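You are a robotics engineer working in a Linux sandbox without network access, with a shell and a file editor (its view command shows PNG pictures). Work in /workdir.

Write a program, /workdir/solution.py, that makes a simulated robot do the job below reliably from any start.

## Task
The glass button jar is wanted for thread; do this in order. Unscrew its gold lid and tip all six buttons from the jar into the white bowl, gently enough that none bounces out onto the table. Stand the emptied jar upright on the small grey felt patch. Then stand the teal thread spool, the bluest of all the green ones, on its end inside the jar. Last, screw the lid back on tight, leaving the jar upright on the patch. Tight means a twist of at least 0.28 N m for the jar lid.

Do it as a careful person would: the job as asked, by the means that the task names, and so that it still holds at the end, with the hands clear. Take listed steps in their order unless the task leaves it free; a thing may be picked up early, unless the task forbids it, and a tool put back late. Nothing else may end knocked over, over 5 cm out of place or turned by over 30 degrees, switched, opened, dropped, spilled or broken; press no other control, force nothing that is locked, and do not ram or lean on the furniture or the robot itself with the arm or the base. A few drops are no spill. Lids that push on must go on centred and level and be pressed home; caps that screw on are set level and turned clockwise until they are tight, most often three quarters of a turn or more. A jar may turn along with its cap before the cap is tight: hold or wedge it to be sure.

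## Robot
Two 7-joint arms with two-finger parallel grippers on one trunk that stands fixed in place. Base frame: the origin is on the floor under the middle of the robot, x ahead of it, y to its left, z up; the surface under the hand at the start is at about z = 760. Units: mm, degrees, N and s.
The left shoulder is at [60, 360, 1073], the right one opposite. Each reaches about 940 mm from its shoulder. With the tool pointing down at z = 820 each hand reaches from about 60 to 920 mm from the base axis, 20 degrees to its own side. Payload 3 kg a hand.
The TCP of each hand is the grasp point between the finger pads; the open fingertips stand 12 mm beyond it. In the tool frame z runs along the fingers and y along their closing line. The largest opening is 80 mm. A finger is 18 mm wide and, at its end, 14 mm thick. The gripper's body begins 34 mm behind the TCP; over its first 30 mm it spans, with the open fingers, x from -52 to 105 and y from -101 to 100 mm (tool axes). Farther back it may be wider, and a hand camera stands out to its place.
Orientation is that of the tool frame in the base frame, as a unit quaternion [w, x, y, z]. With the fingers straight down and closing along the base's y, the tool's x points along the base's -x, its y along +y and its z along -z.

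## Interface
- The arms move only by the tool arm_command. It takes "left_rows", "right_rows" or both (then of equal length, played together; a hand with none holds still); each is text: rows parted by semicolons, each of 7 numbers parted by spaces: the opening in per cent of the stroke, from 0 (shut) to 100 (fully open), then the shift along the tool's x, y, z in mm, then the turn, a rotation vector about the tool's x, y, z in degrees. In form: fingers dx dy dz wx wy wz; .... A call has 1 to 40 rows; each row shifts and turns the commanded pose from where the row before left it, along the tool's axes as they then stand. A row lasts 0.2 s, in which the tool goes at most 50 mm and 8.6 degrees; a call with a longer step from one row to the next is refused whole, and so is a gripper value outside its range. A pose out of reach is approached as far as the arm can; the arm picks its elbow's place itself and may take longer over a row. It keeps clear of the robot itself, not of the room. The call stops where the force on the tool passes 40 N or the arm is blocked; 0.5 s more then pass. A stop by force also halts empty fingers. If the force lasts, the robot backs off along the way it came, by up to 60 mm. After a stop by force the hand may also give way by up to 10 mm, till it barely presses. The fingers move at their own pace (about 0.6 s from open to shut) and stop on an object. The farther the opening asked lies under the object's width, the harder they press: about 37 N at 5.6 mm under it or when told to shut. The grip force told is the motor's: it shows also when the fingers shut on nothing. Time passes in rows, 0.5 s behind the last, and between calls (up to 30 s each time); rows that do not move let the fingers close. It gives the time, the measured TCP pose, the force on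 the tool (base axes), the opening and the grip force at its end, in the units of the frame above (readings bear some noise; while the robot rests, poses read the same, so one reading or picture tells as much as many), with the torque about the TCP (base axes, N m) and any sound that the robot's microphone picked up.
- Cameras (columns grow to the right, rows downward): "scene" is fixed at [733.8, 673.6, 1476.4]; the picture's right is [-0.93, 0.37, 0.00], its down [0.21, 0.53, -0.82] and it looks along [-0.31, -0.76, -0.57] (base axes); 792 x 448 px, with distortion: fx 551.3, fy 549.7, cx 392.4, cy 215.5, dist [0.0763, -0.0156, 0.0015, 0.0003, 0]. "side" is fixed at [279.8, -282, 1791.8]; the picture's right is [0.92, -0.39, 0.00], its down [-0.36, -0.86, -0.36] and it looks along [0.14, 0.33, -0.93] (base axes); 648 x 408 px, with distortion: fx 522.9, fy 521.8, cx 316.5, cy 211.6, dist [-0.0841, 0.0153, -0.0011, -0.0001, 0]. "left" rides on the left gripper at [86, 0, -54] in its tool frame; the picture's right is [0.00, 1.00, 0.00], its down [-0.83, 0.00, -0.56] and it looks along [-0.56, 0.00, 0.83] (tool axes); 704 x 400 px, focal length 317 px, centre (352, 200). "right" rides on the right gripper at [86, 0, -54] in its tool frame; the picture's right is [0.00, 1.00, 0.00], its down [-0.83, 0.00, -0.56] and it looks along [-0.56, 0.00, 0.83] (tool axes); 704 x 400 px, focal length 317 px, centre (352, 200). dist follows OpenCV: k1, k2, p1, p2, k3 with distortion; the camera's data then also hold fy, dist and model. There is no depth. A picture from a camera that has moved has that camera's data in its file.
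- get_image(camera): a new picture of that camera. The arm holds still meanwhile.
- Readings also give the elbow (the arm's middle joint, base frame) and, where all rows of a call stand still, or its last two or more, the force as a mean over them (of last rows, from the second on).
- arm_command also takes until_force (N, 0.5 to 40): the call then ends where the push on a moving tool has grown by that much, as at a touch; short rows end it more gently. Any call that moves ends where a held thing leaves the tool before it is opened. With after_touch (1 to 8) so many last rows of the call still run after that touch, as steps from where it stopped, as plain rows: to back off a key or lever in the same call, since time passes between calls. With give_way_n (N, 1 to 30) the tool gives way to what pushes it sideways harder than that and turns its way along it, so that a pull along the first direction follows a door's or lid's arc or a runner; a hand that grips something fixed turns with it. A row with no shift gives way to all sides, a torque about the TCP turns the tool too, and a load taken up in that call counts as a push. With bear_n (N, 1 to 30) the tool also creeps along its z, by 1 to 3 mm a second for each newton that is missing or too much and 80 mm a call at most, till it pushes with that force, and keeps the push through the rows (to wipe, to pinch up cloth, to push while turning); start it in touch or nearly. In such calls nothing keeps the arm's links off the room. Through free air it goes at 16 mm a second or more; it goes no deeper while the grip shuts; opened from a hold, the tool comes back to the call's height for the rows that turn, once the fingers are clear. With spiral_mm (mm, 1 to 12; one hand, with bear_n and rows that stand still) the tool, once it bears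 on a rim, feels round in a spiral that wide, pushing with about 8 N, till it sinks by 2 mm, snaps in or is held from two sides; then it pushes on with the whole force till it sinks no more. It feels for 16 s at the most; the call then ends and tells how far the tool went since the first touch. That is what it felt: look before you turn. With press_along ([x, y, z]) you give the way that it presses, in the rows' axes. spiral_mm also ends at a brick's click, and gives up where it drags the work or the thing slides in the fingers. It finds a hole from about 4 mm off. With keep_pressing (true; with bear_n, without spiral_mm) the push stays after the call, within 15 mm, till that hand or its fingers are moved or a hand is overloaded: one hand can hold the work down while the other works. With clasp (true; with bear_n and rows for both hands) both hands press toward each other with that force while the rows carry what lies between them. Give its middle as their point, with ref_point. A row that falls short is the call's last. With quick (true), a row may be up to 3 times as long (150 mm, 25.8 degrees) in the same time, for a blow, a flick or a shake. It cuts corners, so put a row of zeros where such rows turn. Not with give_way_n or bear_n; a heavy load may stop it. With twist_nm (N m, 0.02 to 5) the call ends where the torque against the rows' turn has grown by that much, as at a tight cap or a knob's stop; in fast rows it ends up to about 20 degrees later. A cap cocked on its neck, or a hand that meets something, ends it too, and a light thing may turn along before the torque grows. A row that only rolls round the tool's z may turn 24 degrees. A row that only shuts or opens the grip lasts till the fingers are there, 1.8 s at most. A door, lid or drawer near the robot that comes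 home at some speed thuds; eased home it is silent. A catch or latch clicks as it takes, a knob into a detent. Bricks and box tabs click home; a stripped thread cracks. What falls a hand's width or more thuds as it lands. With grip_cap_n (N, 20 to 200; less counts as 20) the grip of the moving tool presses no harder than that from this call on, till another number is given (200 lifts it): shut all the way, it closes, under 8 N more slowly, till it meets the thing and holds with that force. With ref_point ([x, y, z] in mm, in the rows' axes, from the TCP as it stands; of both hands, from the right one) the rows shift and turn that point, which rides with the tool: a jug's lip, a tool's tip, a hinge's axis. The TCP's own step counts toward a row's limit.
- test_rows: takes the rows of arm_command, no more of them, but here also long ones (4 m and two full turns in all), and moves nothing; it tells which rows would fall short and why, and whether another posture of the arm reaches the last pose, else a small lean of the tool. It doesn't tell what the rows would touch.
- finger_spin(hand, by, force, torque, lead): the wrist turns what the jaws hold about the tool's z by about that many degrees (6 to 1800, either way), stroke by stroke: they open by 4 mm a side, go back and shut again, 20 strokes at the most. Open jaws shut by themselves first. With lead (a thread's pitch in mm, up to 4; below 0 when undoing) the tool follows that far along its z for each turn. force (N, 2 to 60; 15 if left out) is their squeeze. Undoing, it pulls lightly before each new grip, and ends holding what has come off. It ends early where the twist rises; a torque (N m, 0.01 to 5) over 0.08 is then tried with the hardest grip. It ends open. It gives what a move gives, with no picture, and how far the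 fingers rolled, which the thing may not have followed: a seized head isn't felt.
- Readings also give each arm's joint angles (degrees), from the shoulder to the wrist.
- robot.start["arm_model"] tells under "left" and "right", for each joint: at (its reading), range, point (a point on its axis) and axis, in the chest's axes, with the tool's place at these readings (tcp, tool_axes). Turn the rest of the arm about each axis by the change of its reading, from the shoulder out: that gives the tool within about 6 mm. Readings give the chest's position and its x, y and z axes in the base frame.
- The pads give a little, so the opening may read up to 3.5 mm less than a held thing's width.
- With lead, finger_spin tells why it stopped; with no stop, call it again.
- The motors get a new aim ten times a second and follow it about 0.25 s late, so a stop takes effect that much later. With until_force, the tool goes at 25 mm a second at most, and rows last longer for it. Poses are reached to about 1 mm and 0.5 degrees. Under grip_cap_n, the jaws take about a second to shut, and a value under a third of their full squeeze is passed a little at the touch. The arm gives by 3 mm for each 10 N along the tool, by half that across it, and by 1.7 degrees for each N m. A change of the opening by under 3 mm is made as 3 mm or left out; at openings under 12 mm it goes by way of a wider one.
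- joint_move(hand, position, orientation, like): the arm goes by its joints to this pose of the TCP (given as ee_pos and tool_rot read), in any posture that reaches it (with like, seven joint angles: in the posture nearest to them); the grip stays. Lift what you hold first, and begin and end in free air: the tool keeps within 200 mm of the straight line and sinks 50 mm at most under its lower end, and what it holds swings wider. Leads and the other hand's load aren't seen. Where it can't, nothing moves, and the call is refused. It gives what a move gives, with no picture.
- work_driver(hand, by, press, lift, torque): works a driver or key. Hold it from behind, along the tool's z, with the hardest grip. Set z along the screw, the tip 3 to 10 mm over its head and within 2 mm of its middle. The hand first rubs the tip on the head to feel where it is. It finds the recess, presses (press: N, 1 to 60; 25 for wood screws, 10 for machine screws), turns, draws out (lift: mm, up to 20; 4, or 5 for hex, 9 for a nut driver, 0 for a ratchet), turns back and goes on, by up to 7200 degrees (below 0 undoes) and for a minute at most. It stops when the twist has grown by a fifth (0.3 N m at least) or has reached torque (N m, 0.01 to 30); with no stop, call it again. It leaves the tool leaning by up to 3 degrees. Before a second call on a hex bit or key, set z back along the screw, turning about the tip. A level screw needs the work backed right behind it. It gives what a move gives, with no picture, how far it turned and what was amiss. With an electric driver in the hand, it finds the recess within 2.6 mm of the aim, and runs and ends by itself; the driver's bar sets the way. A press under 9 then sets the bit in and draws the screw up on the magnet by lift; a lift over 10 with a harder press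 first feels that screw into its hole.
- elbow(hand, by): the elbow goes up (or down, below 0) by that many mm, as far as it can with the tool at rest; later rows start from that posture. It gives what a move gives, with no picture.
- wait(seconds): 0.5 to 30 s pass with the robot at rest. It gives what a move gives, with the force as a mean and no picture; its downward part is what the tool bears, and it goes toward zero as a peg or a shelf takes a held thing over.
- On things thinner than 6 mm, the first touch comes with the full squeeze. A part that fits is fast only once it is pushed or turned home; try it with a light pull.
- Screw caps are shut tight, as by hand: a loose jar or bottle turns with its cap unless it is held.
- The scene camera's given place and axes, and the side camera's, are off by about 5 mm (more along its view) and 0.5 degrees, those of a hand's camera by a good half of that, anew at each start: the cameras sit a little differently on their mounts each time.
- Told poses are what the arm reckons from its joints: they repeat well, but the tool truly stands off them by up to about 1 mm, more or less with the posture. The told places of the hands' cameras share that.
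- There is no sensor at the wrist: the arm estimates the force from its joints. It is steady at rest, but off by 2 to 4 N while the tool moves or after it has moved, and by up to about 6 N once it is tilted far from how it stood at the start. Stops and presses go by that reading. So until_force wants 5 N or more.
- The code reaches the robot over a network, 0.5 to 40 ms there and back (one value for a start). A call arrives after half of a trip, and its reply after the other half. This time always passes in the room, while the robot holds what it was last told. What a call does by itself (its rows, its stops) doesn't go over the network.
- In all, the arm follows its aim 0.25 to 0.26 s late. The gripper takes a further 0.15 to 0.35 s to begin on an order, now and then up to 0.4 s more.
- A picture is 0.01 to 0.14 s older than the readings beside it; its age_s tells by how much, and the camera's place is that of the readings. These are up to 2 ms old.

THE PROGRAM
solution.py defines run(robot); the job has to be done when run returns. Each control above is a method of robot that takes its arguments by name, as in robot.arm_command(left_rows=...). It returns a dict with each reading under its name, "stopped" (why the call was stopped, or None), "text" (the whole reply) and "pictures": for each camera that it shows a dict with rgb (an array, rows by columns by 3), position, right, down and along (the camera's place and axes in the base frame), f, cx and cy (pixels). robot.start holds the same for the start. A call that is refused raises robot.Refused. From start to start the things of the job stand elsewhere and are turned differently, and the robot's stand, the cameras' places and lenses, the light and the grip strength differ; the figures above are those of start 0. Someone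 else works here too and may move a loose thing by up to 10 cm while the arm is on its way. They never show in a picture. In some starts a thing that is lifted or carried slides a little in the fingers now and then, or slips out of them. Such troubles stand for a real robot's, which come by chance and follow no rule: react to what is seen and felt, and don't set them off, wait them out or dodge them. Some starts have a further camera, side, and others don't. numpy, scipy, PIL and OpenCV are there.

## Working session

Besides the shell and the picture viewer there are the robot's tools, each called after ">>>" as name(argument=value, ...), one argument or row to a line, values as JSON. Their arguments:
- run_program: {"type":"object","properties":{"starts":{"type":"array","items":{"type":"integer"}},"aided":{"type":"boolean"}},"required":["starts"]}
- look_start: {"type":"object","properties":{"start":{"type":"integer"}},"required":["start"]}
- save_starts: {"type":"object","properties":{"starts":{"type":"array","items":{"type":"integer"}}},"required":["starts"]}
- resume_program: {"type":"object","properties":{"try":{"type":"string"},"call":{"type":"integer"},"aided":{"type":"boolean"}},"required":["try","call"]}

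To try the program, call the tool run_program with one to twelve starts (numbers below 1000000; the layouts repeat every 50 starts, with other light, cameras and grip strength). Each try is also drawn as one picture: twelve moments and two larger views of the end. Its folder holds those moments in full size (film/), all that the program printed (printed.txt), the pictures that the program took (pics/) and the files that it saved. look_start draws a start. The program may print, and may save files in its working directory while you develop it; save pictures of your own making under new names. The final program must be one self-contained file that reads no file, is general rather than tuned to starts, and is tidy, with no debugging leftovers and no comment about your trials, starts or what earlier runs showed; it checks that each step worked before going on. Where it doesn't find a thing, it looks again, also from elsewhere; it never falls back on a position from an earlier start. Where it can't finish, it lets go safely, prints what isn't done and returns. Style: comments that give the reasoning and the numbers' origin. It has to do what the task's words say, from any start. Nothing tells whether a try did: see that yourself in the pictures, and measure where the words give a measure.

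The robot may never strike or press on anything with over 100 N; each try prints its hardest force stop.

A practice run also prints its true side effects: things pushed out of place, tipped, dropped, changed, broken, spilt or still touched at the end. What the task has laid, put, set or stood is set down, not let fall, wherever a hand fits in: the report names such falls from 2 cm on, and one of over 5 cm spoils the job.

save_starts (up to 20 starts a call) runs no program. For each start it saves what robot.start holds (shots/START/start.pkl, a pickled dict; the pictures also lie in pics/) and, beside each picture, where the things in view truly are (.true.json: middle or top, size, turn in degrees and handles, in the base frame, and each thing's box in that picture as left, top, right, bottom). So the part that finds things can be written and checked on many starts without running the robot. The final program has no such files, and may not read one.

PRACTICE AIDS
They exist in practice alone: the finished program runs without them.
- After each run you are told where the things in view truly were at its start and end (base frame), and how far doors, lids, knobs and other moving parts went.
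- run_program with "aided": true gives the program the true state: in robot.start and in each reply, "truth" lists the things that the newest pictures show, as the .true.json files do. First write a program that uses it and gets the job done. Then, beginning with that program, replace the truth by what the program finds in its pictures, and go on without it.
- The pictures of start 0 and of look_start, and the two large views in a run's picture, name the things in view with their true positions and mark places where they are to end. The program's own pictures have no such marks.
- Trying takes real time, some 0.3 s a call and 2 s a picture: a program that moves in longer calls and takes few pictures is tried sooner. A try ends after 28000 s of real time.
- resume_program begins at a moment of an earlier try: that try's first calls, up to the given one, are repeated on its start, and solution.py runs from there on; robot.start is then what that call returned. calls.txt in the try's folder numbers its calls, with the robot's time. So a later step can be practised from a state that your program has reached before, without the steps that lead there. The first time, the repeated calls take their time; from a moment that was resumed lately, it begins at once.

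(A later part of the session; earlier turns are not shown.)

>>> run_program(
  starts=[75,53,56,57,58,59,61,62,64,67,68,69],
  aided=true,
)

```text
start 75: the program ran to its end; ended at 431 s after 312 calls; force stops 0; side effects: none; picture: runs/040_start75/film.png
truly, at the start (base frame, mm): button jar middle [282.0, -114.0, 809.0], turned 142.0 degrees; damping bowl middle [388.0, -323.0, 786.0], turned -27.0 degrees; button middle [271.0, -106.0, 766.0], turned 142.0 degrees; button middle [280.0, -128.0, 766.0], turned -178.0 degrees; button middle [269.0, -119.0, 769.0], turned -98.0 degrees; button middle [293.0, -122.0, 769.0], turned -58.0 degrees; button middle [284.0, -100.0, 769.0], turned -18.0 degrees; felt patch middle [413.0, 164.0, 761.0], turned -43.0 degrees; thread spool middle [708.0, 89.0, 778.0], turned 31.0 degrees; snap press lever middle [712.0, -260.0, 1070.0], turned to -0.0 degrees (shut 0.0, open 32.0); taped forest green thread spool middle [604.0, 176.0, 776.0], turned 33.0 degrees; forest green thread spool middle [578.0, 158.0, 775.0], turned 33.0 degrees; press ram middle [772.0, -260.0, 922.0], slid to -0.0 (shut 0.0, open 39.0); taped jade green thread spool middle [630.0, 192.0, 775.0], turned 33.0 degrees; forest green thread spool middle [551.0, 144.0, 775.0], turned 33.0 degrees; taped jade green thread spool middle [614.0, 106.0, 777.0], turned 34.0 degrees
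truly, at the end (base frame, mm): button jar middle [412.0, 165.0, 812.0], turned 164.0 degrees; damping bowl middle [388.0, -323.0, 786.0], turned -27.0 degrees; button middle [395.0, -324.0, 775.0], turned -93.0 degrees; button middle [404.0, -344.0, 773.0], turned 163.0 degrees; button middle [374.0, -313.0, 769.0], turned 21.0 degrees; button middle [382.0, -335.0, 772.0], turned -18.0 degrees; button middle [406.0, -319.0, 769.0], turned -161.0 degrees; felt patch middle [412.0, 166.0, 761.0], turned -43.0 degrees; thread spool middle [411.0, 166.0, 795.0], turned 152.0 degrees; stitch length dial middle [594.0, 601.0, 978.0], turned to -20.0 degrees (shut -60.0, open 60.0); bobbin winder shaft middle [645.0, 590.0, 1039.0], turned to 0.0 degrees (shut 0.0, open 360.0); bobbin winder lever middle [637.0, 642.0, 1043.0], slid to 0.0 (shut 0.0, open 20.0); handwheel middle [655.0, 531.0, 975.0], turned to -0.0 degrees (shut 0.0, open 360.0); stitch pattern dial middle [594.0, 601.0, 895.0], turned to -60.0 degrees (shut -60.0, open 60.0); speed slider middle [595.0, 750.0, 983.0], slid to 0.0 (shut 0.0, open 40.0); linen square middle [504.0, -623.0, 773.0], its own corners [[370.0, -502.0, 773.0], [379.0, -739.0, 774.0], [621.0, -736.0, 773.0], [614.0, -499.0, 774.0]], 100% lying open
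truly, parts that move: snap press lever turns from 0 (shut) to 32 (open) degrees: -0 at the start, -0 to -0 on the way, -0 at the end; press ram slides from 0 (shut) to 39 (open) mm: -0 at the start, -0 to -0 on the way, -0 at the end; handwheel turns from 0 (shut) to 360 (open) degrees: -0 at the start, -0 to -0 on the way, -0 at the end; stitch length dial turns from -60 (shut) to 60 (open) degrees: -20 at the start, -20 to -20 on the way, -20 at the end; bobbin winder shaft turns from 0 (shut) to 360 (open) degrees: 0 at the start, 0 to 0 on the way, 0 at the end; stitch pattern dial turns from -60 (shut) to 60 (open) degrees: -60 at the start, -60 to -60 on the way, -60 at the end; bobbin winder lever slides from 0 (shut) to 20 (open) mm: 0 at the start, 0 to 0 on the way, 0 at the end; speed slider slides from 0 (shut) to 40 (open) mm: 0 at the start, 0 to 0 on the way, 0 at the end
The lid is tightened to about 0.53 N m.
Done.

start 53: the program ran to its end; ended at 433 s after 307 calls; force stops 0; side effects: none; picture: runs/040_start53/film.png
truly, at the start (base frame, mm): button jar middle [282.0, -119.0, 809.0], turned 161.0 degrees; damping bowl middle [445.0, -102.0, 786.0], turned 37.0 degrees; button middle [269.0, -115.0, 766.0], turned 161.0 degrees; button middle [285.0, -133.0, 766.0], turned -159.0 degrees; button middle [272.0, -128.0, 769.0], turned -79.0 degrees; button middle [295.0, -123.0, 769.0], turned -39.0 degrees; button middle [279.0, -105.0, 769.0], turned 1.0 degrees; felt patch middle [356.0, 311.0, 761.0], turned -160.0 degrees; thread spool middle [758.0, 139.0, 778.0], turned 31.0 degrees; snap press lever middle [762.0, -210.0, 1070.0], turned to -0.0 degrees (shut 0.0, open 32.0); press ram middle [822.0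, -210.0, 922.0], slid to -0.0 (shut 0.0, open 39.0); sticky tape roll middle [692.0, -283.0, 805.0], turned -8.0 degrees; tailors chalk middle [552.0, -269.0, 763.0], turned -70.0 degrees; tape dispenser middle [670.0, -280.0, 787.0], turned -8.0 degrees; sponge middle [665.0, -370.0, 776.0]; snap fastener middle [691.0, -143.0, 766.0], turned -90.0 degrees
truly, at the end (base frame, mm): button jar middle [356.0, 311.0, 812.0], turned -134.0 degrees; damping bowl middle [445.0, -102.0, 786.0], turned 37.0 degrees; button middle [458.0, -91.0, 769.0], turned 10.0 degrees; button middle [443.0, -121.0, 772.0], turned -33.0 degrees; button middle [455.0, -84.0, 773.0], turned -107.0 degrees; button middle [435.0, -91.0, 769.0], turned -67.0 degrees; button middle [464.0, -104.0, 772.0], turned -29.0 degrees; button middle [444.0, -111.0, 769.0], turned 5.0 degrees; felt patch middle [356.0, 312.0, 761.0], turned -160.0 degrees; thread spool middle [356.0, 310.0, 795.0], turned -151.0 degrees; jar lid middle [356.0, 311.0, 857.0], turned 39.0 degrees; stitch length dial middle [644.0, 651.0, 978.0], turned to -20.0 degrees (shut -60.0, open 60.0); bobbin winder shaft middle [695.0, 640.0, 1039.0], turned to 0.0 degrees (shut 0.0, open 360.0); bobbin winder lever middle [687.0, 692.0, 1043.0], slid to 0.0 (shut 0.0, open 20.0); handwheel middle [705.0, 581.0, 975.0], turned to -0.0 degrees (shut 0.0, open 360.0)
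truly, parts that move: snap press lever turns from 0 (shut) to 32 (open) degrees: -0 at the start, -0 to -0 on the way, -0 at the end; press ram slides from 0 (shut) to 39 (open) mm: -0 at the start, -0 to -0 on the way, -0 at the end; handwheel turns from 0 (shut) to 360 (open) degrees: -0 at the start, -0 to -0 on the way, -0 at the end; stitch length dial turns from -60 (shut) to 60 (open) degrees: -20 at the start, -20 to -20 on the way, -20 at the end; bobbin winder shaft turns from 0 (shut) to 360 (open) degrees: 0 at the start, 0 to 0 on the way, 0 at the end; bobbin winder lever slides from 0 (shut) to 20 (open) mm: 0 at the start, 0 to 0 on the way, 0 at the end; lint roller drum turns from 0 (shut) to 360 (open) degrees: 0 at the start, 0 to 0 on the way, 0 at the end; stitch pattern dial turns from -60 (shut) to 60 (open) degrees: -60 at the start, -60 to -60 on the way, -60 at the end
The lid is tightened to about 0.53 N m.
Done.

start 56: the program ran to its end; ended at 440 s after 319 calls; force stops 0; side effects: none; picture: runs/040_start56/film.png
truly, at the start (base frame, mm): button jar middle [335.0, 39.0, 809.0], turned 37.0 degrees; damping bowl middle [583.0, -92.0, 786.0], turned 72.0 degrees; button middle [337.0, 25.0, 766.0], turned 117.0 degrees; button middle [333.0, 53.0, 769.0], turned 157.0 degrees; button middle [348.0, 34.0, 769.0], turned -123.0 degrees; felt patch middle [452.0, 230.0, 761.0], turned -32.0 degrees; thread spool middle [758.0, 189.0, 778.0], turned 31.0 degrees; snap press lever middle [762.0, -160.0, 1070.0], turned to -0.0 degrees (shut 0.0, open 32.0); press ram middle [822.0, -160.0, 922.0], slid to -0.0 (shut 0.0, open 39.0); sticky tape roll middle [692.0, -233.0, 805.0], turned -8.0 degrees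; moss green thread spool middle [568.0, 328.0, 775.0], turned 34.0 degrees; forest green thread spool middle [601.0, 244.0, 775.0], turned 33.0 degrees; forest green thread spool middle [596.0, 345.0, 775.0], turned 33.0 degrees; jar lid middle [335.0, 39.0, 854.0], turned 37.0 degrees; tape dispenser middle [670.0, -230.0, 787.0], turned -8.0 degrees; forest green thread spool middle [628.0, 258.0, 775.0], turned 33.0 degrees
truly, at the end (base frame, mm): button jar middle [450.0, 234.0, 812.0], turned 61.0 degrees; damping bowl middle [583.0, -92.0, 786.0], turned 72.0 degrees; button middle [592.0, -86.0, 772.0], turned 21.0 degrees; button middle [586.0, -65.0, 773.0], turned 168.0 degrees; button middle [580.0, -109.0, 769.0], turned -118.0 degrees; button middle [569.0, -89.0, 769.0], turned -180.0 degrees; button middle [601.0, -93.0, 769.0], turned -141.0 degrees; button middle [604.0, -86.0, 776.0], turned -103.0 degrees; felt patch middle [453.0, 231.0, 761.0], turned -32.0 degrees; thread spool middle [451.0, 234.0, 795.0], turned 173.0 degrees; jar lid middle [450.0, 234.0, 857.0], turned -135.0 degrees
truly, parts that move: snap press lever turns from 0 (shut) to 32 (open) degrees: -0 at the start, -0 to -0 on the way, -0 at the end; press ram slides from 0 (shut) to 39 (open) mm: -0 at the start, -0 to -0 on the way, -0 at the end; iron heat dial turns from 0 (shut) to 270 (open) degrees: 0 at the start, 0 to 0 on the way, 0 at the end
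The lid is tightened to about 0.64 N m.
Done.

start 57: the program ran to its end; ended at 446 s after 313 calls; force stops 0; side effects: none; picture: runs/040_start57/film.png
truly, at the start (base frame, mm): button jar middle [313.0, 164.0, 809.0], turned -114.0 degrees; damping bowl middle [486.0, -316.0, 786.0], turned -138.0 degrees; button middle [307.0, 151.0, 766.0], turned -114.0 degrees; button middle [321.0, 153.0, 769.0], turned 6.0 degrees; felt patch middle [448.0, 341.0, 761.0], turned -130.0 degrees; thread spool middle [808.0, 139.0, 778.0], turned 31.0 degrees; jar lid middle [313.0, 164.0, 854.0], turned -114.0 degrees; stitch length dial middle [694.0, 651.0, 978.0], turned to -20.0 degrees (shut -60.0, open 60.0); handwheel middle [755.0, 581.0, 975.0], turned to -0.0 degrees (shut 0.0, open 360.0); bobbin winder shaft middle [745.0, 640.0, 1039.0], turned to 0.0 degrees (shut 0.0, open 360.0); lint roller middle [669.0, 396.0, 785.0], turned 1.0 degrees; felt patch middle [620.0, 485.0, 761.0], turned -85.0 degrees; stitch pattern dial middle [694.0, 651.0, 895.0], turned to -60.0 degrees (shut -60.0, open 60.0); moss green thread spool middle [618.0, 278.0, 775.0], turned 34.0 degrees; bobbin winder lever middle [737.0, 692.0, 1043.0], slid to 0.0 (shut 0.0, open 20.0); forest green thread spool middle [646.0, 295.0, 775.0], turned 33.0 degrees
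truly, at the end (base frame, mm): button jar middle [447.0, 343.0, 812.0], turned -102.0 degrees; damping bowl middle [486.0, -316.0, 786.0], turned -138.0 degrees; button middle [473.0, -319.0, 769.0], turned 30.0 degrees; button middle [474.0, -302.0, 771.0], turned 60.0 degrees; button middle [498.0, -325.0, 769.0], turned -137.0 degrees; button middle [495.0, -297.0, 775.0], turned -126.0 degrees; button middle [500.0, -310.0, 772.0], turned -72.0 degrees; felt patch middle [448.0, 343.0, 761.0], turned -130.0 degrees; thread spool middle [446.0, 343.0, 795.0], turned -167.0 degrees; jar lid middle [447.0, 343.0, 857.0], turned 50.0 degrees
truly, parts that move: stitch length dial turns from -60 (shut) to 60 (open) degrees: -20 at the start, -20 to -20 on the way, -20 at the end; handwheel turns from 0 (shut) to 360 (open) degrees: -0 at the start, -0 to -0 on the way, -0 at the end; bobbin winder shaft turns from 0 (shut) to 360 (open) degrees: 0 at the start, 0 to 0 on the way, 0 at the end; stitch pattern dial turns from -60 (shut) to 60 (open) degrees: -60 at the start, -60 to -60 on the way, -60 at the end; bobbin winder lever slides from 0 (shut) to 20 (open) mm: 0 at the start, 0 to 0 on the way, 0 at the end; snap press lever turns from 0 (shut) to 32 (open) degrees: -0 at the start, -0 to -0 on the way, -0 at the end; lint roller drum turns from 0 (shut) to 360 (open) degrees: 0 at the start, 0 to 0 on the way, 0 at the end; press ram slides from 0 (shut) to 39 (open) mm: -0 at the start, -0 to -0 on the way, -0 at the end
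The lid is tightened to about 0.55 N m.
Done.

start 58: the program ran to its end; ended at 443 s after 308 calls; force stops 0; side effects: none; picture: runs/040_start58/film.png
truly, at the start (base frame, mm): button jar middle [466.0, 87.0, 809.0], turned 123.0 degrees; damping bowl middle [372.0, -220.0, 786.0], turned 168.0 degrees; button middle [458.0, 98.0, 766.0], turned 123.0 degrees; button middle [460.0, 75.0, 766.0], turned 163.0 degrees; button middle [452.0, 86.0, 769.0], turned -117.0 degrees; button middle [474.0, 75.0, 769.0], turned -77.0 degrees; felt patch middle [416.0, 345.0, 761.0], turned -1.0 degrees; thread spool middle [808.0, 139.0, 778.0], turned 31.0 degrees; snap press lever middle [812.0, -210.0, 1070.0], turned to -0.0 degrees (shut 0.0, open 32.0); handwheel middle [755.0, 581.0, 975.0], turned to -0.0 degrees (shut 0.0, open 360.0); stitch length dial middle [694.0, 651.0, 978.0], turned to -20.0 degrees (shut -60.0, open 60.0); bobbin winder shaft middle [745.0, 640.0, 1039.0], turned to 0.0 degrees (shut 0.0, open 360.0); lint roller middle [669.0, 396.0, 785.0], turned 1.0 degrees; jar lid middle [466.0, 87.0, 854.0], turned 123.0 degrees; bobbin winder lever middle [737.0, 692.0, 1043.0], slid to 0.0 (shut 0.0, open 20.0); moss green thread spool middle [618.0, 278.0, 775.0], turned 34.0 degrees
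truly, at the end (base frame, mm): button jar middle [415.0, 345.0, 812.0], turned 142.0 degrees; damping bowl middle [372.0, -220.0, 786.0], turned 168.0 degrees; button middle [373.0, -201.0, 772.0], turned -13.0 degrees; button middle [392.0, -224.0, 771.0], turned 42.0 degrees; button middle [382.0, -228.0, 772.0], turned 127.0 degrees; button middle [352.0, -228.0, 771.0], turned 97.0 degrees; button middle [371.0, -240.0, 772.0], turned -65.0 degrees; button middle [367.0, -212.0, 769.0], turned 156.0 degrees; felt patch middle [415.0, 347.0, 761.0], turned -1.0 degrees; thread spool middle [416.0, 345.0, 795.0], turned -165.0 degrees; jar lid middle [415.0, 345.0, 857.0], turned -95.0 degrees
truly, parts that move: snap press lever turns from 0 (shut) to 32 (open) degrees: -0 at the start, -0 to -0 on the way, -0 at the end; handwheel turns from 0 (shut) to 360 (open) degrees: -0 at the start, -0 to -0 on the way, -0 at the end; stitch length dial turns from -60 (shut) to 60 (open) degrees: -20 at the start, -20 to -20 on the way, -20 at the end; bobbin winder shaft turns from 0 (shut) to 360 (open) degrees: 0 at the start, 0 to 0 on the way, 0 at the end; bobbin winder lever slides from 0 (shut) to 20 (open) mm: 0 at the start, 0 to 0 on the way, 0 at the end; press ram slides from 0 (shut) to 39 (open) mm: -0 at the start, -0 to -0 on the way, -0 at the end; lint roller drum turns from 0 (shut) to 360 (open) degrees: 0 at the start, 0 to 0 on the way, 0 at the end; stitch pattern dial turns from -60 (shut) to 60 (open) degrees: -60 at the start, -60 to -60 on the way, -60 at the end
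The lid is tightened to about 0.59 N m.
Done.

start 59: the program ran to its end; ended at 496 s after 338 calls; force stops 0; side effects: none; picture: runs/040_start59/film.png
truly, at the start (base frame, mm): button jar middle [297.0, 55.0, 809.0], turned -135.0 degrees; damping bowl middle [406.0, -236.0, 786.0], turned 43.0 degrees; button middle [287.0, 45.0, 766.0], turned -135.0 degrees; button middle [310.0, 51.0, 766.0], turned -95.0 degrees; button middle [293.0, 68.0, 766.0], turned -55.0 degrees; button middle [301.0, 42.0, 769.0], turned -15.0 degrees; button middle [307.0, 65.0, 769.0], turned 25.0 degrees; button middle [284.0, 58.0, 769.0], turned 65.0 degrees; felt patch middle [377.0, 398.0, 761.0], turned -38.0 degrees; thread spool middle [758.0, 89.0, 778.0], turned 31.0 degrees; snap press lever middle [762.0, -260.0, 1070.0], turned to -0.0 degrees (shut 0.0, open 32.0); press ram middle [822.0, -260.0, 922.0], slid to -0.0 (shut 0.0, open 39.0); handwheel middle [705.0, 531.0, 975.0], turned to -0.0 degrees (shut 0.0, open 360.0); bobbin winder shaft middle [695.0, 590.0, 1039.0], turned to 0.0 degrees (shut 0.0, open 360.0); stitch length dial middle [644.0, 601.0, 978.0], turned to -20.0 degrees (shut -60.0, open 60.0); lint roller middle [619.0, 346.0, 785.0], turned 1.0 degrees
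truly, at the end (base frame, mm): button jar middle [371.0, 400.0, 812.0], turned -70.0 degrees; damping bowl middle [406.0, -236.0, 786.0], turned 43.0 degrees; button middle [389.0, -227.0, 769.0], turned -48.0 degrees; button middle [384.0, -248.0, 772.0], turned -104.0 degrees; button middle [406.0, -240.0, 771.0], turned 14.0 degrees; button middle [415.0, -260.0, 775.0], turned 47.0 degrees; button middle [439.0, -235.0, 776.0], turned 10.0 degrees; button middle [422.0, -245.0, 769.0], turned 86.0 degrees; felt patch middle [375.0, 400.0, 761.0], turned -38.0 degrees; thread spool middle [371.0, 401.0, 795.0], turned -166.0 degrees; jar lid middle [371.0, 400.0, 857.0], turned 85.0 degrees; stitch length dial middle [644.0, 601.0, 978.0], turned to -20.0 degrees (shut -60.0, open 60.0); bobbin winder shaft middle [695.0, 590.0, 1039.0], turned to 0.0 degrees (shut 0.0, open 360.0); bobbin winder lever middle [687.0, 642.0, 1043.0], slid to 0.0 (shut 0.0, open 20.0); stitch pattern dial middle [644.0, 601.0, 895.0], turned to -60.0 degrees (shut -60.0, open 60.0); handwheel middle [705.0, 531.0, 975.0], turned to -0.0 degrees (shut 0.0, open 360.0)
truly, parts that move: snap press lever turns from 0 (shut) to 32 (open) degrees: -0 at the start, -0 to -0 on the way, -0 at the end; press ram slides from 0 (shut) to 39 (open) mm: -0 at the start, -0 to -0 on the way, -0 at the end; handwheel turns from 0 (shut) to 360 (open) degrees: -0 at the start, -0 to -0 on the way, -0 at the end; bobbin winder shaft turns from 0 (shut) to 360 (open) degrees: 0 at the start, 0 to 0 on the way, 0 at the end; stitch length dial turns from -60 (shut) to 60 (open) degrees: -20 at the start, -20 to -20 on the way, -20 at the end; bobbin winder lever slides from 0 (shut) to 20 (open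) mm: 0 at the start, 0 to 0 on the way, 0 at the end; stitch pattern dial turns from -60 (shut) to 60 (open) degrees: -60 at the start, -60 to -60 on the way, -60 at the end; lint roller drum turns from 0 (shut) to 360 (open) degrees: 0 at the start, 0 to 0 on the way, 0 at the end
The lid is tightened to about 0.81 N m.
Done.

start 61: the program ran to its end; ended at 453 s after 321 calls; force stops 0; side effects: none; picture: runs/040_start61/film.png
truly, at the start (base frame, mm): button jar middle [206.0, -6.0, 809.0], turned 170.0 degrees; damping bowl middle [327.0, -196.0, 786.0], turned 15.0 degrees; button middle [201.0, 7.0, 769.0], turned 10.0 degrees; felt patch middle [396.0, 453.0, 761.0], turned 163.0 degrees; thread spool middle [708.0, 139.0, 778.0], turned 31.0 degrees; snap press lever middle [712.0, -210.0, 1070.0], turned to -0.0 degrees (shut 0.0, open 32.0); press ram middle [772.0, -210.0, 922.0], slid to -0.0 (shut 0.0, open 39.0); handwheel middle [655.0, 581.0, 975.0], turned to -0.0 degrees (shut 0.0, open 360.0); bobbin winder shaft middle [645.0, 640.0, 1039.0], turned to 0.0 degrees (shut 0.0, open 360.0); sticky tape roll middle [642.0, -283.0, 805.0], turned -8.0 degrees; stitch length dial middle [594.0, 651.0, 978.0], turned to -20.0 degrees (shut -60.0, open 60.0); snap fastener middle [641.0, -143.0, 766.0], turned -90.0 degrees; tape dispenser middle [620.0, -280.0, 787.0], turned -8.0 degrees; snap fastener middle [648.0, -101.0, 766.0], turned -90.0 degrees; snap tray middle [660.0, -125.0, 767.0], turned -94.0 degrees; snap fastener middle [670.0, -149.0, 766.0], turned -90.0 degrees
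truly, at the end (base frame, mm): button jar middle [398.0, 454.0, 812.0], turned -91.0 degrees; damping bowl middle [327.0, -196.0, 786.0], turned 15.0 degrees; button middle [332.0, -210.0, 769.0], turned -8.0 degrees; button middle [314.0, -182.0, 769.0], turned 39.0 degrees; button middle [337.0, -187.0, 769.0], turned -132.0 degrees; button middle [305.0, -202.0, 772.0], turned -57.0 degrees; button middle [322.0, -190.0, 773.0], turned 86.0 degrees; button middle [344.0, -187.0, 772.0], turned -113.0 degrees; felt patch middle [396.0, 454.0, 761.0], turned 163.0 degrees; thread spool middle [396.0, 454.0, 795.0], turned -166.0 degrees; jar lid middle [398.0, 454.0, 857.0], turned 52.0 degrees; stitch length dial middle [594.0, 651.0, 978.0], turned to -20.0 degrees (shut -60.0, open 60.0); bobbin winder shaft middle [645.0, 640.0, 1039.0], turned to 0.0 degrees (shut 0.0, open 360.0); bobbin winder lever middle [637.0, 692.0, 1043.0], slid to 0.0 (shut 0.0, open 20.0); handwheel middle [655.0, 581.0, 975.0], turned to -0.0 degrees (shut 0.0, open 360.0); stitch pattern dial middle [594.0, 651.0, 895.0], turned to -60.0 degrees (shut -60.0, open 60.0)
truly, parts that move: snap press lever turns from 0 (shut) to 32 (open) degrees: -0 at the start, -0 to -0 on the way, -0 at the end; press ram slides from 0 (shut) to 39 (open) mm: -0 at the start, -0 to -0 on the way, -0 at the end; handwheel turns from 0 (shut) to 360 (open) degrees: -0 at the start, -0 to -0 on the way, -0 at the end; bobbin winder shaft turns from 0 (shut) to 360 (open) degrees: 0 at the start, 0 to 0 on the way, 0 at the end; stitch length dial turns from -60 (shut) to 60 (open) degrees: -20 at the start, -20 to -20 on the way, -20 at the end; stitch pattern dial turns from -60 (shut) to 60 (open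) degrees: -60 at the start, -60 to -60 on the way, -60 at the end; power switch slides from 0 (shut) to 22 (open) mm: 0 at the start, 0 to 0 on the way, 0 at the end; bobbin winder lever slides from 0 (shut) to 20 (open) mm: 0 at the start, 0 to 0 on the way, 0 at the end
The lid is tightened to about 0.77 N m.
Done.

start 62: the program ran to its end; ended at 459 s after 328 calls; force stops 0; side effects: none; picture: runs/040_start62/film.png
truly, at the start (base frame, mm): button jar middle [512.0, 75.0, 809.0], turned 0.0 degrees; damping bowl middle [312.0, -317.0, 786.0], turned 104.0 degrees; button middle [526.0, 75.0, 766.0], turned 0.0 degrees; button middle [519.0, 87.0, 769.0], turned 120.0 degrees; button middle [498.0, 75.0, 769.0], turned 160.0 degrees; button middle [519.0, 63.0, 769.0], turned -160.0 degrees; felt patch middle [419.0, 407.0, 761.0], turned -139.0 degrees; thread spool middle [758.0, 89.0, 778.0], turned 31.0 degrees; snap press lever middle [762.0, -260.0, 1070.0], turned to -0.0 degrees (shut 0.0, open 32.0); handwheel middle [705.0, 531.0, 975.0], turned to -0.0 degrees (shut 0.0, open 360.0); bobbin winder shaft middle [695.0, 590.0, 1039.0], turned to 0.0 degrees (shut 0.0, open 360.0); press ram middle [822.0, -260.0, 922.0], slid to -0.0 (shut 0.0, open 39.0); stitch length dial middle [644.0, 601.0, 978.0], turned to -20.0 degrees (shut -60.0, open 60.0); lint roller middle [619.0, 346.0, 785.0], turned 1.0 degrees; lint roller drum middle [678.0, 347.0, 785.0], turned to 0.0 degrees (shut 0.0, open 360.0); forest green thread spool middle [596.0, 245.0, 775.0], turned 33.0 degrees
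truly, at the end (base frame, mm): button jar middle [418.0, 410.0, 812.0], turned 94.0 degrees; damping bowl middle [312.0, -317.0, 786.0], turned 104.0 degrees; button middle [308.0, -324.0, 774.0], turned -103.0 degrees; button middle [301.0, -305.0, 769.0], turned 87.0 degrees; button middle [325.0, -307.0, 769.0], turned 11.0 degrees; button middle [310.0, -337.0, 775.0], turned -15.0 degrees; button middle [303.0, -332.0, 769.0], turned 51.0 degrees; button middle [324.0, -325.0, 771.0], turned 41.0 degrees; felt patch middle [418.0, 409.0, 761.0], turned -139.0 degrees; thread spool middle [417.0, 408.0, 795.0], turned -116.0 degrees; jar lid middle [418.0, 410.0, 857.0], turned 93.0 degrees; stitch pattern dial middle [644.0, 601.0, 895.0], turned to -60.0 degrees (shut -60.0, open 60.0); handwheel middle [705.0, 531.0, 975.0], turned to -0.0 degrees (shut 0.0, open 360.0)
truly, parts that move: snap press lever turns from 0 (shut) to 32 (open) degrees: -0 at the start, -0 to -0 on the way, -0 at the end; handwheel turns from 0 (shut) to 360 (open) degrees: -0 at the start, -0 to -0 on the way, -0 at the end; bobbin winder shaft turns from 0 (shut) to 360 (open) degrees: 0 at the start, 0 to 0 on the way, 0 at the end; press ram slides from 0 (shut) to 39 (open) mm: -0 at the start, -0 to -0 on the way, -0 at the end; stitch length dial turns from -60 (shut) to 60 (open) degrees: -20 at the start, -20 to -20 on the way, -20 at the end; lint roller drum turns from 0 (shut) to 360 (open) degrees: 0 at the start, 0 to 0 on the way, 0 at the end; power switch slides from 0 (shut) to 22 (open) mm: 0 at the start, 0 to 0 on the way, 0 at the end; accessory drawer slides from 0 (shut) to 65 (open) mm: 0 at the start, 0 to 0 on the way, 0 at the end
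The lid is tightened to about 0.58 N m.
Done.

start 64: the program ran to its end; ended at 460 s after 330 calls; force stops 0; side effects: none; picture: runs/040_start64/film.png
truly, at the start (base frame, mm): button jar middle [544.0, 23.0, 809.0], turned -4.0 degrees; damping bowl middle [413.0, -293.0, 786.0], turned 147.0 degrees; button middle [558.0, 22.0, 766.0], turned -4.0 degrees; button middle [538.0, 35.0, 766.0], turned 36.0 degrees; button middle [536.0, 11.0, 766.0], turned 76.0 degrees; button middle [552.0, 34.0, 769.0], turned 116.0 degrees; button middle [530.0, 24.0, 769.0], turned 156.0 degrees; button middle [550.0, 10.0, 769.0], turned -164.0 degrees; felt patch middle [463.0, 396.0, 761.0], turned 179.0 degrees; thread spool middle [758.0, 139.0, 778.0], turned 31.0 degrees; snap press lever middle [762.0, -210.0, 1070.0], turned to -0.0 degrees (shut 0.0, open 32.0); press ram middle [822.0, -210.0, 922.0], slid to -0.0 (shut 0.0, open 39.0); sticky tape roll middle [692.0, -283.0, 805.0], turned -8.0 degrees; jar lid middle [544.0, 23.0, 854.0], turned -4.0 degrees; tape dispenser middle [670.0, -280.0, 787.0], turned -8.0 degrees; forest green thread spool middle [596.0, 295.0, 775.0], turned 33.0 degrees
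truly, at the end (base frame, mm): button jar middle [462.0, 397.0, 812.0], turned 17.0 degrees; damping bowl middle [413.0, -293.0, 786.0], turned 147.0 degrees; button middle [387.0, -282.0, 773.0], turned 0.0 degrees; button middle [403.0, -310.0, 771.0], turned -57.0 degrees; button middle [408.0, -289.0, 769.0], turned 20.0 degrees; button middle [424.0, -302.0, 772.0], turned 8.0 degrees; button middle [425.0, -306.0, 769.0], turned 38.0 degrees; button middle [428.0, -280.0, 771.0], turned -42.0 degrees; felt patch middle [464.0, 401.0, 761.0], turned 178.0 degrees; thread spool middle [463.0, 397.0, 795.0], turned -178.0 degrees; jar lid middle [462.0, 397.0, 857.0], turned 164.0 degrees; stitch length dial middle [644.0, 651.0, 978.0], turned to -20.0 degrees (shut -60.0, open 60.0); bobbin winder shaft middle [695.0, 640.0, 1039.0], turned to 0.0 degrees (shut 0.0, open 360.0); bobbin winder lever middle [687.0, 692.0, 1043.0], slid to 0.0 (shut 0.0, open 20.0); handwheel middle [705.0, 581.0, 975.0], turned to -0.0 degrees (shut 0.0, open 360.0)
truly, parts that move: snap press lever turns from 0 (shut) to 32 (open) degrees: -0 at the start, -0 to -0 on the way, -0 at the end; press ram slides from 0 (shut) to 39 (open) mm: -0 at the start, -0 to -0 on the way, -0 at the end; handwheel turns from 0 (shut) to 360 (open) degrees: -0 at the start, -0 to -0 on the way, -0 at the end; lint roller drum turns from 0 (shut) to 360 (open) degrees: 0 at the start, 0 to 0 on the way, 0 at the end; stitch length dial turns from -60 (shut) to 60 (open) degrees: -20 at the start, -20 to -20 on the way, -20 at the end; stitch pattern dial turns from -60 (shut) to 60 (open) degrees: -60 at the start, -60 to -60 on the way, -60 at the end; power switch slides from 0 (shut)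 to 22 (open) mm: 0 at the start, 0 to 0 on the way, 0 at the end; bobbin winder shaft turns from 0 (shut) to 360 (open) degrees: 0 at the start, 0 to 0 on the way, 0 at the end
The lid is tightened to about 0.51 N m.
Done.

start 67: the program ran to its end; ended at 438 s after 317 calls; force stops 0; side effects: none; picture: runs/040_start67/film.png
truly, at the start (base frame, mm): button jar middle [576.0, -90.0, 809.0], turned -10.0 degrees; damping bowl middle [335.0, -138.0, 786.0], turned -107.0 degrees; button middle [590.0, -93.0, 766.0], turned -10.0 degrees; button middle [571.0, -77.0, 766.0], turned 30.0 degrees; button middle [567.0, -101.0, 766.0], turned 70.0 degrees; button middle [585.0, -80.0, 769.0], turned 110.0 degrees; button middle [562.0, -88.0, 769.0], turned 150.0 degrees; button middle [581.0, -103.0, 769.0], turned -170.0 degrees; felt patch middle [365.0, 198.0, 761.0], turned -88.0 degrees; thread spool middle [758.0, 139.0, 778.0], turned 31.0 degrees; snap press lever middle [762.0, -210.0, 1070.0], turned to -0.0 degrees (shut 0.0, open 32.0); press ram middle [822.0, -210.0, 922.0], slid to -0.0 (shut 0.0, open 39.0); jar lid middle [576.0, -90.0, 854.0], turned -10.0 degrees; handwheel middle [705.0, 581.0, 975.0], turned to -0.0 degrees (shut 0.0, open 360.0); sticky tape roll middle [692.0, -283.0, 805.0], turned -8.0 degrees; tape dispenser middle [670.0, -280.0, 787.0], turned -8.0 degrees
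truly, at the end (base frame, mm): button jar middle [368.0, 200.0, 812.0], turned 38.0 degrees; damping bowl middle [335.0, -138.0, 786.0], turned -107.0 degrees; button middle [345.0, -128.0, 772.0], turned 26.0 degrees; button middle [329.0, -154.0, 772.0], turned 111.0 degrees; button middle [305.0, -147.0, 774.0], turned 133.0 degrees; button middle [339.0, -123.0, 769.0], turned -155.0 degrees; button middle [320.0, -134.0, 771.0], turned -149.0 degrees; button middle [330.0, -155.0, 769.0], turned -95.0 degrees; felt patch middle [365.0, 199.0, 761.0], turned -88.0 degrees; thread spool middle [368.0, 199.0, 795.0], turned 153.0 degrees; stitch length dial middle [644.0, 651.0, 978.0], turned to -20.0 degrees (shut -60.0, open 60.0); jar lid middle [368.0, 200.0, 857.0], turned 87.0 degrees; bobbin winder shaft middle [695.0, 640.0, 1039.0], turned to 0.0 degrees (shut 0.0, open 360.0); handwheel middle [705.0, 581.0, 975.0], turned to -0.0 degrees (shut 0.0, open 360.0)
truly, parts that move: snap press lever turns from 0 (shut) to 32 (open) degrees: -0 at the start, -0 to -0 on the way, -0 at the end; press ram slides from 0 (shut) to 39 (open) mm: -0 at the start, -0 to -0 on the way, -0 at the end; handwheel turns from 0 (shut) to 360 (open) degrees: -0 at the start, -0 to -0 on the way, -0 at the end; lint roller drum turns from 0 (shut) to 360 (open) degrees: 0 at the start, 0 to 0 on the way, 0 at the end; bobbin winder shaft turns from 0 (shut) to 360 (open) degrees: 0 at the start, 0 to 0 on the way, 0 at the end; stitch length dial turns from -60 (shut) to 60 (open) degrees: -20 at the start, -20 to -20 on the way, -20 at the end; bobbin winder lever slides from 0 (shut) to 20 (open) mm: 0 at the start, 0 to 0 on the way, 0 at the end
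The lid is tightened to about 0.58 N m.
Done.

start 68: the program ran to its end; ended at 726 s after 521 calls; force stops 0; side effects: none; picture: runs/040_start68/film.png
truly, at the start (base frame, mm): button jar middle [398.0, -122.0, 809.0], turned -9.0 degrees; damping bowl middle [500.0, 4.0, 786.0], turned 176.0 degrees; button middle [393.0, -109.0, 766.0], turned 31.0 degrees; button middle [407.0, -111.0, 769.0], turned 111.0 degrees; button middle [384.0, -120.0, 769.0], turned 151.0 degrees; button middle [403.0, -135.0, 769.0], turned -169.0 degrees; felt patch middle [408.0, 280.0, 761.0], turned -125.0 degrees; thread spool middle [758.0, 89.0, 778.0], turned 31.0 degrees; snap press lever middle [762.0, -260.0, 1070.0], turned to -0.0 degrees (shut 0.0, open 32.0); press ram middle [822.0, -260.0, 922.0], slid to -0.0 (shut 0.0, open 39.0); taped forest green thread spool middle [654.0, 176.0, 776.0], turned 33.0 degrees; forest green thread spool middle [596.0, 245.0, 775.0], turned 33.0 degrees; forest green thread spool middle [628.0, 158.0, 775.0], turned 33.0 degrees; moss green thread spool middle [568.0, 228.0, 775.0], turned 34.0 degrees; taped jade green thread spool middle [680.0, 192.0, 775.0], turned 33.0 degrees; forest green thread spool middle [601.0, 144.0, 775.0], turned 33.0 degrees
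truly, at the end (base frame, mm): button jar middle [404.0, 279.0, 812.0], turned -106.0 degrees; damping bowl middle [500.0, 4.0, 786.0], turned 176.0 degrees; button middle [492.0, 7.0, 772.0], turned -21.0 degrees; button middle [512.0, 17.0, 769.0], turned -31.0 degrees; button middle [497.0, -7.0, 772.0], turned 111.0 degrees; button middle [482.0, -12.0, 778.0], turned -64.0 degrees; felt patch middle [405.0, 282.0, 761.0], turned -125.0 degrees; thread spool middle [405.0, 278.0, 795.0], turned -145.0 degrees; jar lid middle [404.0, 279.0, 857.0], turned 119.0 degrees; stitch length dial middle [644.0, 601.0, 978.0], turned to -20.0 degrees (shut -60.0, open 60.0); bobbin winder shaft middle [695.0, 590.0, 1039.0], turned to 0.0 degrees (shut 0.0, open 360.0); bobbin winder lever middle [687.0, 642.0, 1043.0], slid to 0.0 (shut 0.0, open 20.0); stitch pattern dial middle [644.0, 601.0, 895.0], turned to -60.0 degrees (shut -60.0, open 60.0); handwheel middle [705.0, 531.0, 975.0], turned to -0.0 degrees (shut 0.0, open 360.0)
truly, parts that move: snap press lever turns from 0 (shut) to 32 (open) degrees: -0 at the start, -0 to -0 on the way, -0 at the end; press ram slides from 0 (shut) to 39 (open) mm: -0 at the start, -0 to -0 on the way, -0 at the end; stitch length dial turns from -60 (shut) to 60 (open) degrees: -20 at the start, -20 to -20 on the way, -20 at the end; handwheel turns from 0 (shut) to 360 (open) degrees: -0 at the start, -0 to -0 on the way, -0 at the end; bobbin winder shaft turns from 0 (shut) to 360 (open) degrees: 0 at the start, 0 to 0 on the way, 0 at the end; lint roller drum turns from 0 (shut) to 360 (open) degrees: 0 at the start, 0 to 0 on the way, 0 at the end; bobbin winder lever slides from 0 (shut) to 20 (open) mm: 0 at the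 start, 0 to 0 on the way, 0 at the end; stitch pattern dial turns from -60 (shut) to 60 (open) degrees: -60 at the start, -60 to -60 on the way, -60 at the end
While tipping the buttons into the bowl: the right hand was stopped: stopped in row 5 (right hand): the held thing left the tool; the commanded pose is now the measured one
While standing the spool in the jar: the spool slipped
While letting go: the left arm cannot get there
While letting go: the left arm cannot get there
While letting go: the left arm cannot get there
While standing the spool in the jar: the spool leans in the jar
The lid is tightened to about 0.55 N m.
Done.

start 69: the program ran to its end; ended at 570 s after 408 calls; force stops 0; side effects: none; picture: runs/040_start69/film.png
truly, at the start (base frame, mm): button jar middle [544.0, 190.0, 809.0], turned -11.0 degrees; damping bowl middle [628.0, -114.0, 786.0], turned -22.0 degrees; button middle [558.0, 187.0, 766.0], turned -11.0 degrees; button middle [540.0, 203.0, 766.0], turned 29.0 degrees; button middle [535.0, 180.0, 766.0], turned 69.0 degrees; button middle [553.0, 200.0, 769.0], turned 109.0 degrees; button middle [531.0, 193.0, 769.0], turned 149.0 degrees; button middle [548.0, 177.0, 769.0], turned -171.0 degrees; felt patch middle [347.0, 349.0, 761.0], turned 103.0 degrees; thread spool middle [808.0, 139.0, 778.0], turned 31.0 degrees; snap press lever middle [812.0, -210.0, 1070.0], turned to -0.0 degrees (shut 0.0, open 32.0); press ram middle [872.0, -210.0, 922.0], slid to -0.0 (shut 0.0, open 39.0); jar lid middle [544.0, 190.0, 854.0], turned -11.0 degrees; stitch length dial middle [694.0, 651.0, 978.0], turned to -20.0 degrees (shut -60.0, open 60.0); handwheel middle [755.0, 581.0, 975.0],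 turned to -0.0 degrees (shut 0.0, open 360.0); bobbin winder shaft middle [745.0, 640.0, 1039.0], turned to 0.0 degrees (shut 0.0, open 360.0)
truly, at the end (base frame, mm): button jar middle [346.0, 351.0, 812.0], turned -60.0 degrees; damping bowl middle [628.0, -114.0, 786.0], turned -22.0 degrees; button middle [626.0, -133.0, 773.0], turned 175.0 degrees; button middle [628.0, -135.0, 776.0], turned -132.0 degrees; button middle [606.0, -126.0, 772.0], turned 145.0 degrees; button middle [625.0, -114.0, 772.0], turned -40.0 degrees; button middle [645.0, -123.0, 772.0], turned 92.0 degrees; button middle [632.0, -123.0, 769.0], turned -2.0 degrees; felt patch middle [347.0, 350.0, 761.0], turned 103.0 degrees; thread spool middle [348.0, 352.0, 795.0], turned 143.0 degrees; jar lid middle [346.0, 351.0, 857.0], turned 87.0 degrees
truly, parts that move: snap press lever turns from 0 (shut) to 32 (open) degrees: -0 at the start, -0 to -0 on the way, -0 at the end; press ram slides from 0 (shut) to 39 (open) mm: -0 at the start, -0 to -0 on the way, -0 at the end; stitch length dial turns from -60 (shut) to 60 (open) degrees: -20 at the start, -20 to -20 on the way, -20 at the end; handwheel turns from 0 (shut) to 360 (open) degrees: -0 at the start, -0 to -0 on the way, -0 at the end; bobbin winder shaft turns from 0 (shut) to 360 (open) degrees: 0 at the start, 0 to 0 on the way, 0 at the end; stitch pattern dial turns from -60 (shut) to 60 (open) degrees: -60 at the start, -60 to -60 on the way, -60 at the end; lint roller drum turns from 0 (shut) to 360 (open) degrees: 0 at the start, 0 to 0 on the way, 0 at the end
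While standing the spool in the jar: the left arm was stopped: stopped (left hand): the held thing left the tool; the commanded pose is now the measured one
The lid is tightened to about 0.59 N m.
While leaving the jar on the felt: the left hand was stopped: stopped in row 6 (left hand): the held thing left the tool; the commanded pose is now the measured one
Done.
```

```bash
cd /workdir; ./st 040_start68 040_start69 040_start75 040_start53 040_start59; grep -n "STOP\|!!" runs/040_start68/log.txt | cut -c1-200
```

```text
040_start68 120!pour:the right hand was stopped: stopped in row 5 (right hand): the held th 154:thud 186:insert_spool 189:roll_spool 208:pick_spoolF 225:pick_spoolF 240:pick_spoolT 262!see_spool_in_hand:the spool slipped 263!put_aside:the left arm cannot get there 264!put_aside:the left arm cannot get there 265!put_aside:the left arm cannot get there lean 17.50 lean 17.50 285:rock_jar lean 17.50 323:rock_jar lean 17.50 358:rock_jar 389!keep_spool_upright:the spool leans in the jar 406:insert_spool 416:pick_spoolT lean 0.09 lean 0.02 | jar [404, 279, 812] t0 patch [405, 282, 761] t0 spool [405, 278, 795] t0 lid [404, 279, 857] t0
040_start69 132:thud 165:insert_spool 168:roll_spool 186:pick_spoolF 204:pick_spoolT 205!try_travel:the left arm was stopped: stopped (left hand): the held thing left the 218:insert_spool 231:pick_spoolT lean 0.24 lean 0.07 267:shift_jar 359:shift_jar 372!carry_jar:the left hand was stopped: stopped in row 6 (left hand): the held thin 384:shift_jar | jar [346, 351, 812] t0 patch [347, 350, 761] t0 spool [348, 352, 795] t0 lid [346, 351, 857] t0
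040_start75 83:REFUSED 161:insert_spool 163:roll_spool 180:pick_spoolF 195:pick_spoolT lean 0.19 lean 0.27 | jar [412, 165, 812] t0 patch [412, 166, 761] t0 spool [411, 166, 795] t0 lid [412, 165, 857] t0
040_start53 82:REFUSED 127:thud 159:insert_spool 162:roll_spool 180:pick_spoolF 197:pick_spoolT lean 0.18 lean 0.10 | jar [356, 311, 812] t0 patch [356, 312, 761] t0 spool [356, 310, 795] t0 lid [356, 311, 857] t0
040_start59 130:thud 164:insert_spool 167:roll_spool 184:pick_spoolF 200:pick_spoolT lean 0.20 lean 0.14 314:shift_jar | jar [371, 400, 812] t0 patch [375, 400, 761] t0 spool [371, 401, 795] t0 lid [371, 400, 857] t0
206: 111  162.1       STOP arm_command stopped in row 12 (left hand): the force on the tool changed by as much as was asked; the commanded pose now lies on the row's line, as far along as t F [3.5, -1
220: 120  172.8   STOP arm_command stopped in row 5 (right hand): the held thing left the tool; the commanded pose is now the measured one F [2.4, 0.3, 2.5] [3.0, 0.8, -2.7]
221: 120  172.8   !! pour the right hand was stopped: stopped in row 5 (right hand): the held thing left the tool; the commanded pose is now the measured one
351: 165  246.4         STOP arm_command stopped in row 11 (right hand): the force on the tool changed by as much as was asked; the commanded pose now lies on the row's line, as far along as  F [1.3, 
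430: 196  284.5         STOP arm_command stopped in row 9 (left hand): the force on the tool changed by as much as was asked; the commanded pose now lies on the row's line, as far along as th F [2.4, 
463: 213  308.9         STOP arm_command stopped in row 9 (left hand): the force on the tool changed by as much as was asked; the commanded pose now lies on the row's line, as far along as th F [2.0, 
498: 228  326.5         STOP arm_command stopped in row 13 (left hand): the force on the tool changed by as much as was asked; the commanded pose now lies on the row's line, as far along as t F [2.5, 
573: 262  357.1         !! see_spool_in_hand the spool slipped
574: 262  357.1       !! line_up the spool slipped
575: 262  357.1     !! insert_spool the spool slipped
576: 262  357.1   !! spool_to_jar the spool slipped
582: 263  358.7       !! put_aside the left arm cannot get there
583: 263  358.7     !! free_worker the left arm cannot get there
588: 264  360.2       !! put_aside the left arm cannot get there
589: 264  360.2     !! free_worker the left arm cannot get there
594: 265  361.8       !! put_aside the left arm cannot get there
595: 265  361.8     !! free_worker the left arm cannot get there
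709: 309  420.0           STOP arm_command stopped in row 13 (right hand): the force on the tool changed by as much as was asked; the commanded pose now lies on the row's line, as far along as  F [2.3
794: 347  479.4           STOP arm_command stopped in row 12 (right hand): the force on the tool changed by as much as was asked; the commanded pose now lies on the row's line, as far along as  F [2.8
873: 382  534.4           STOP arm_command stopped in row 12 (right hand): the force on the tool changed by as much as was asked; the commanded pose now lies on the row's line, as far along as  F [2.2
881: 389  550.1     !! keep_spool_upright the spool leans in the jar
882: 389  550.1   !! spool_to_jar the spool leans in the jar
890: 394  559.4         STOP arm_command stopped in row 10 (left hand): the force on the tool changed by as much as was asked; the commanded pose now lies on the row's line, as far along as t F [1.6, 
1098: 483  656.5     STOP arm_command stopped in row 18 (left hand): the force on the tool changed by as much as was asked; the commanded pose now lies on the row's line, as far along as t F [1.3, 1.5
1122: 502  696.8     STOP arm_command stopped in row 7 (left hand): the torque grew by the amount asked; the commanded pose is now the measured one F [3.2, 1.4, 1.4] [3.1, 2.3, 0.1]
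```

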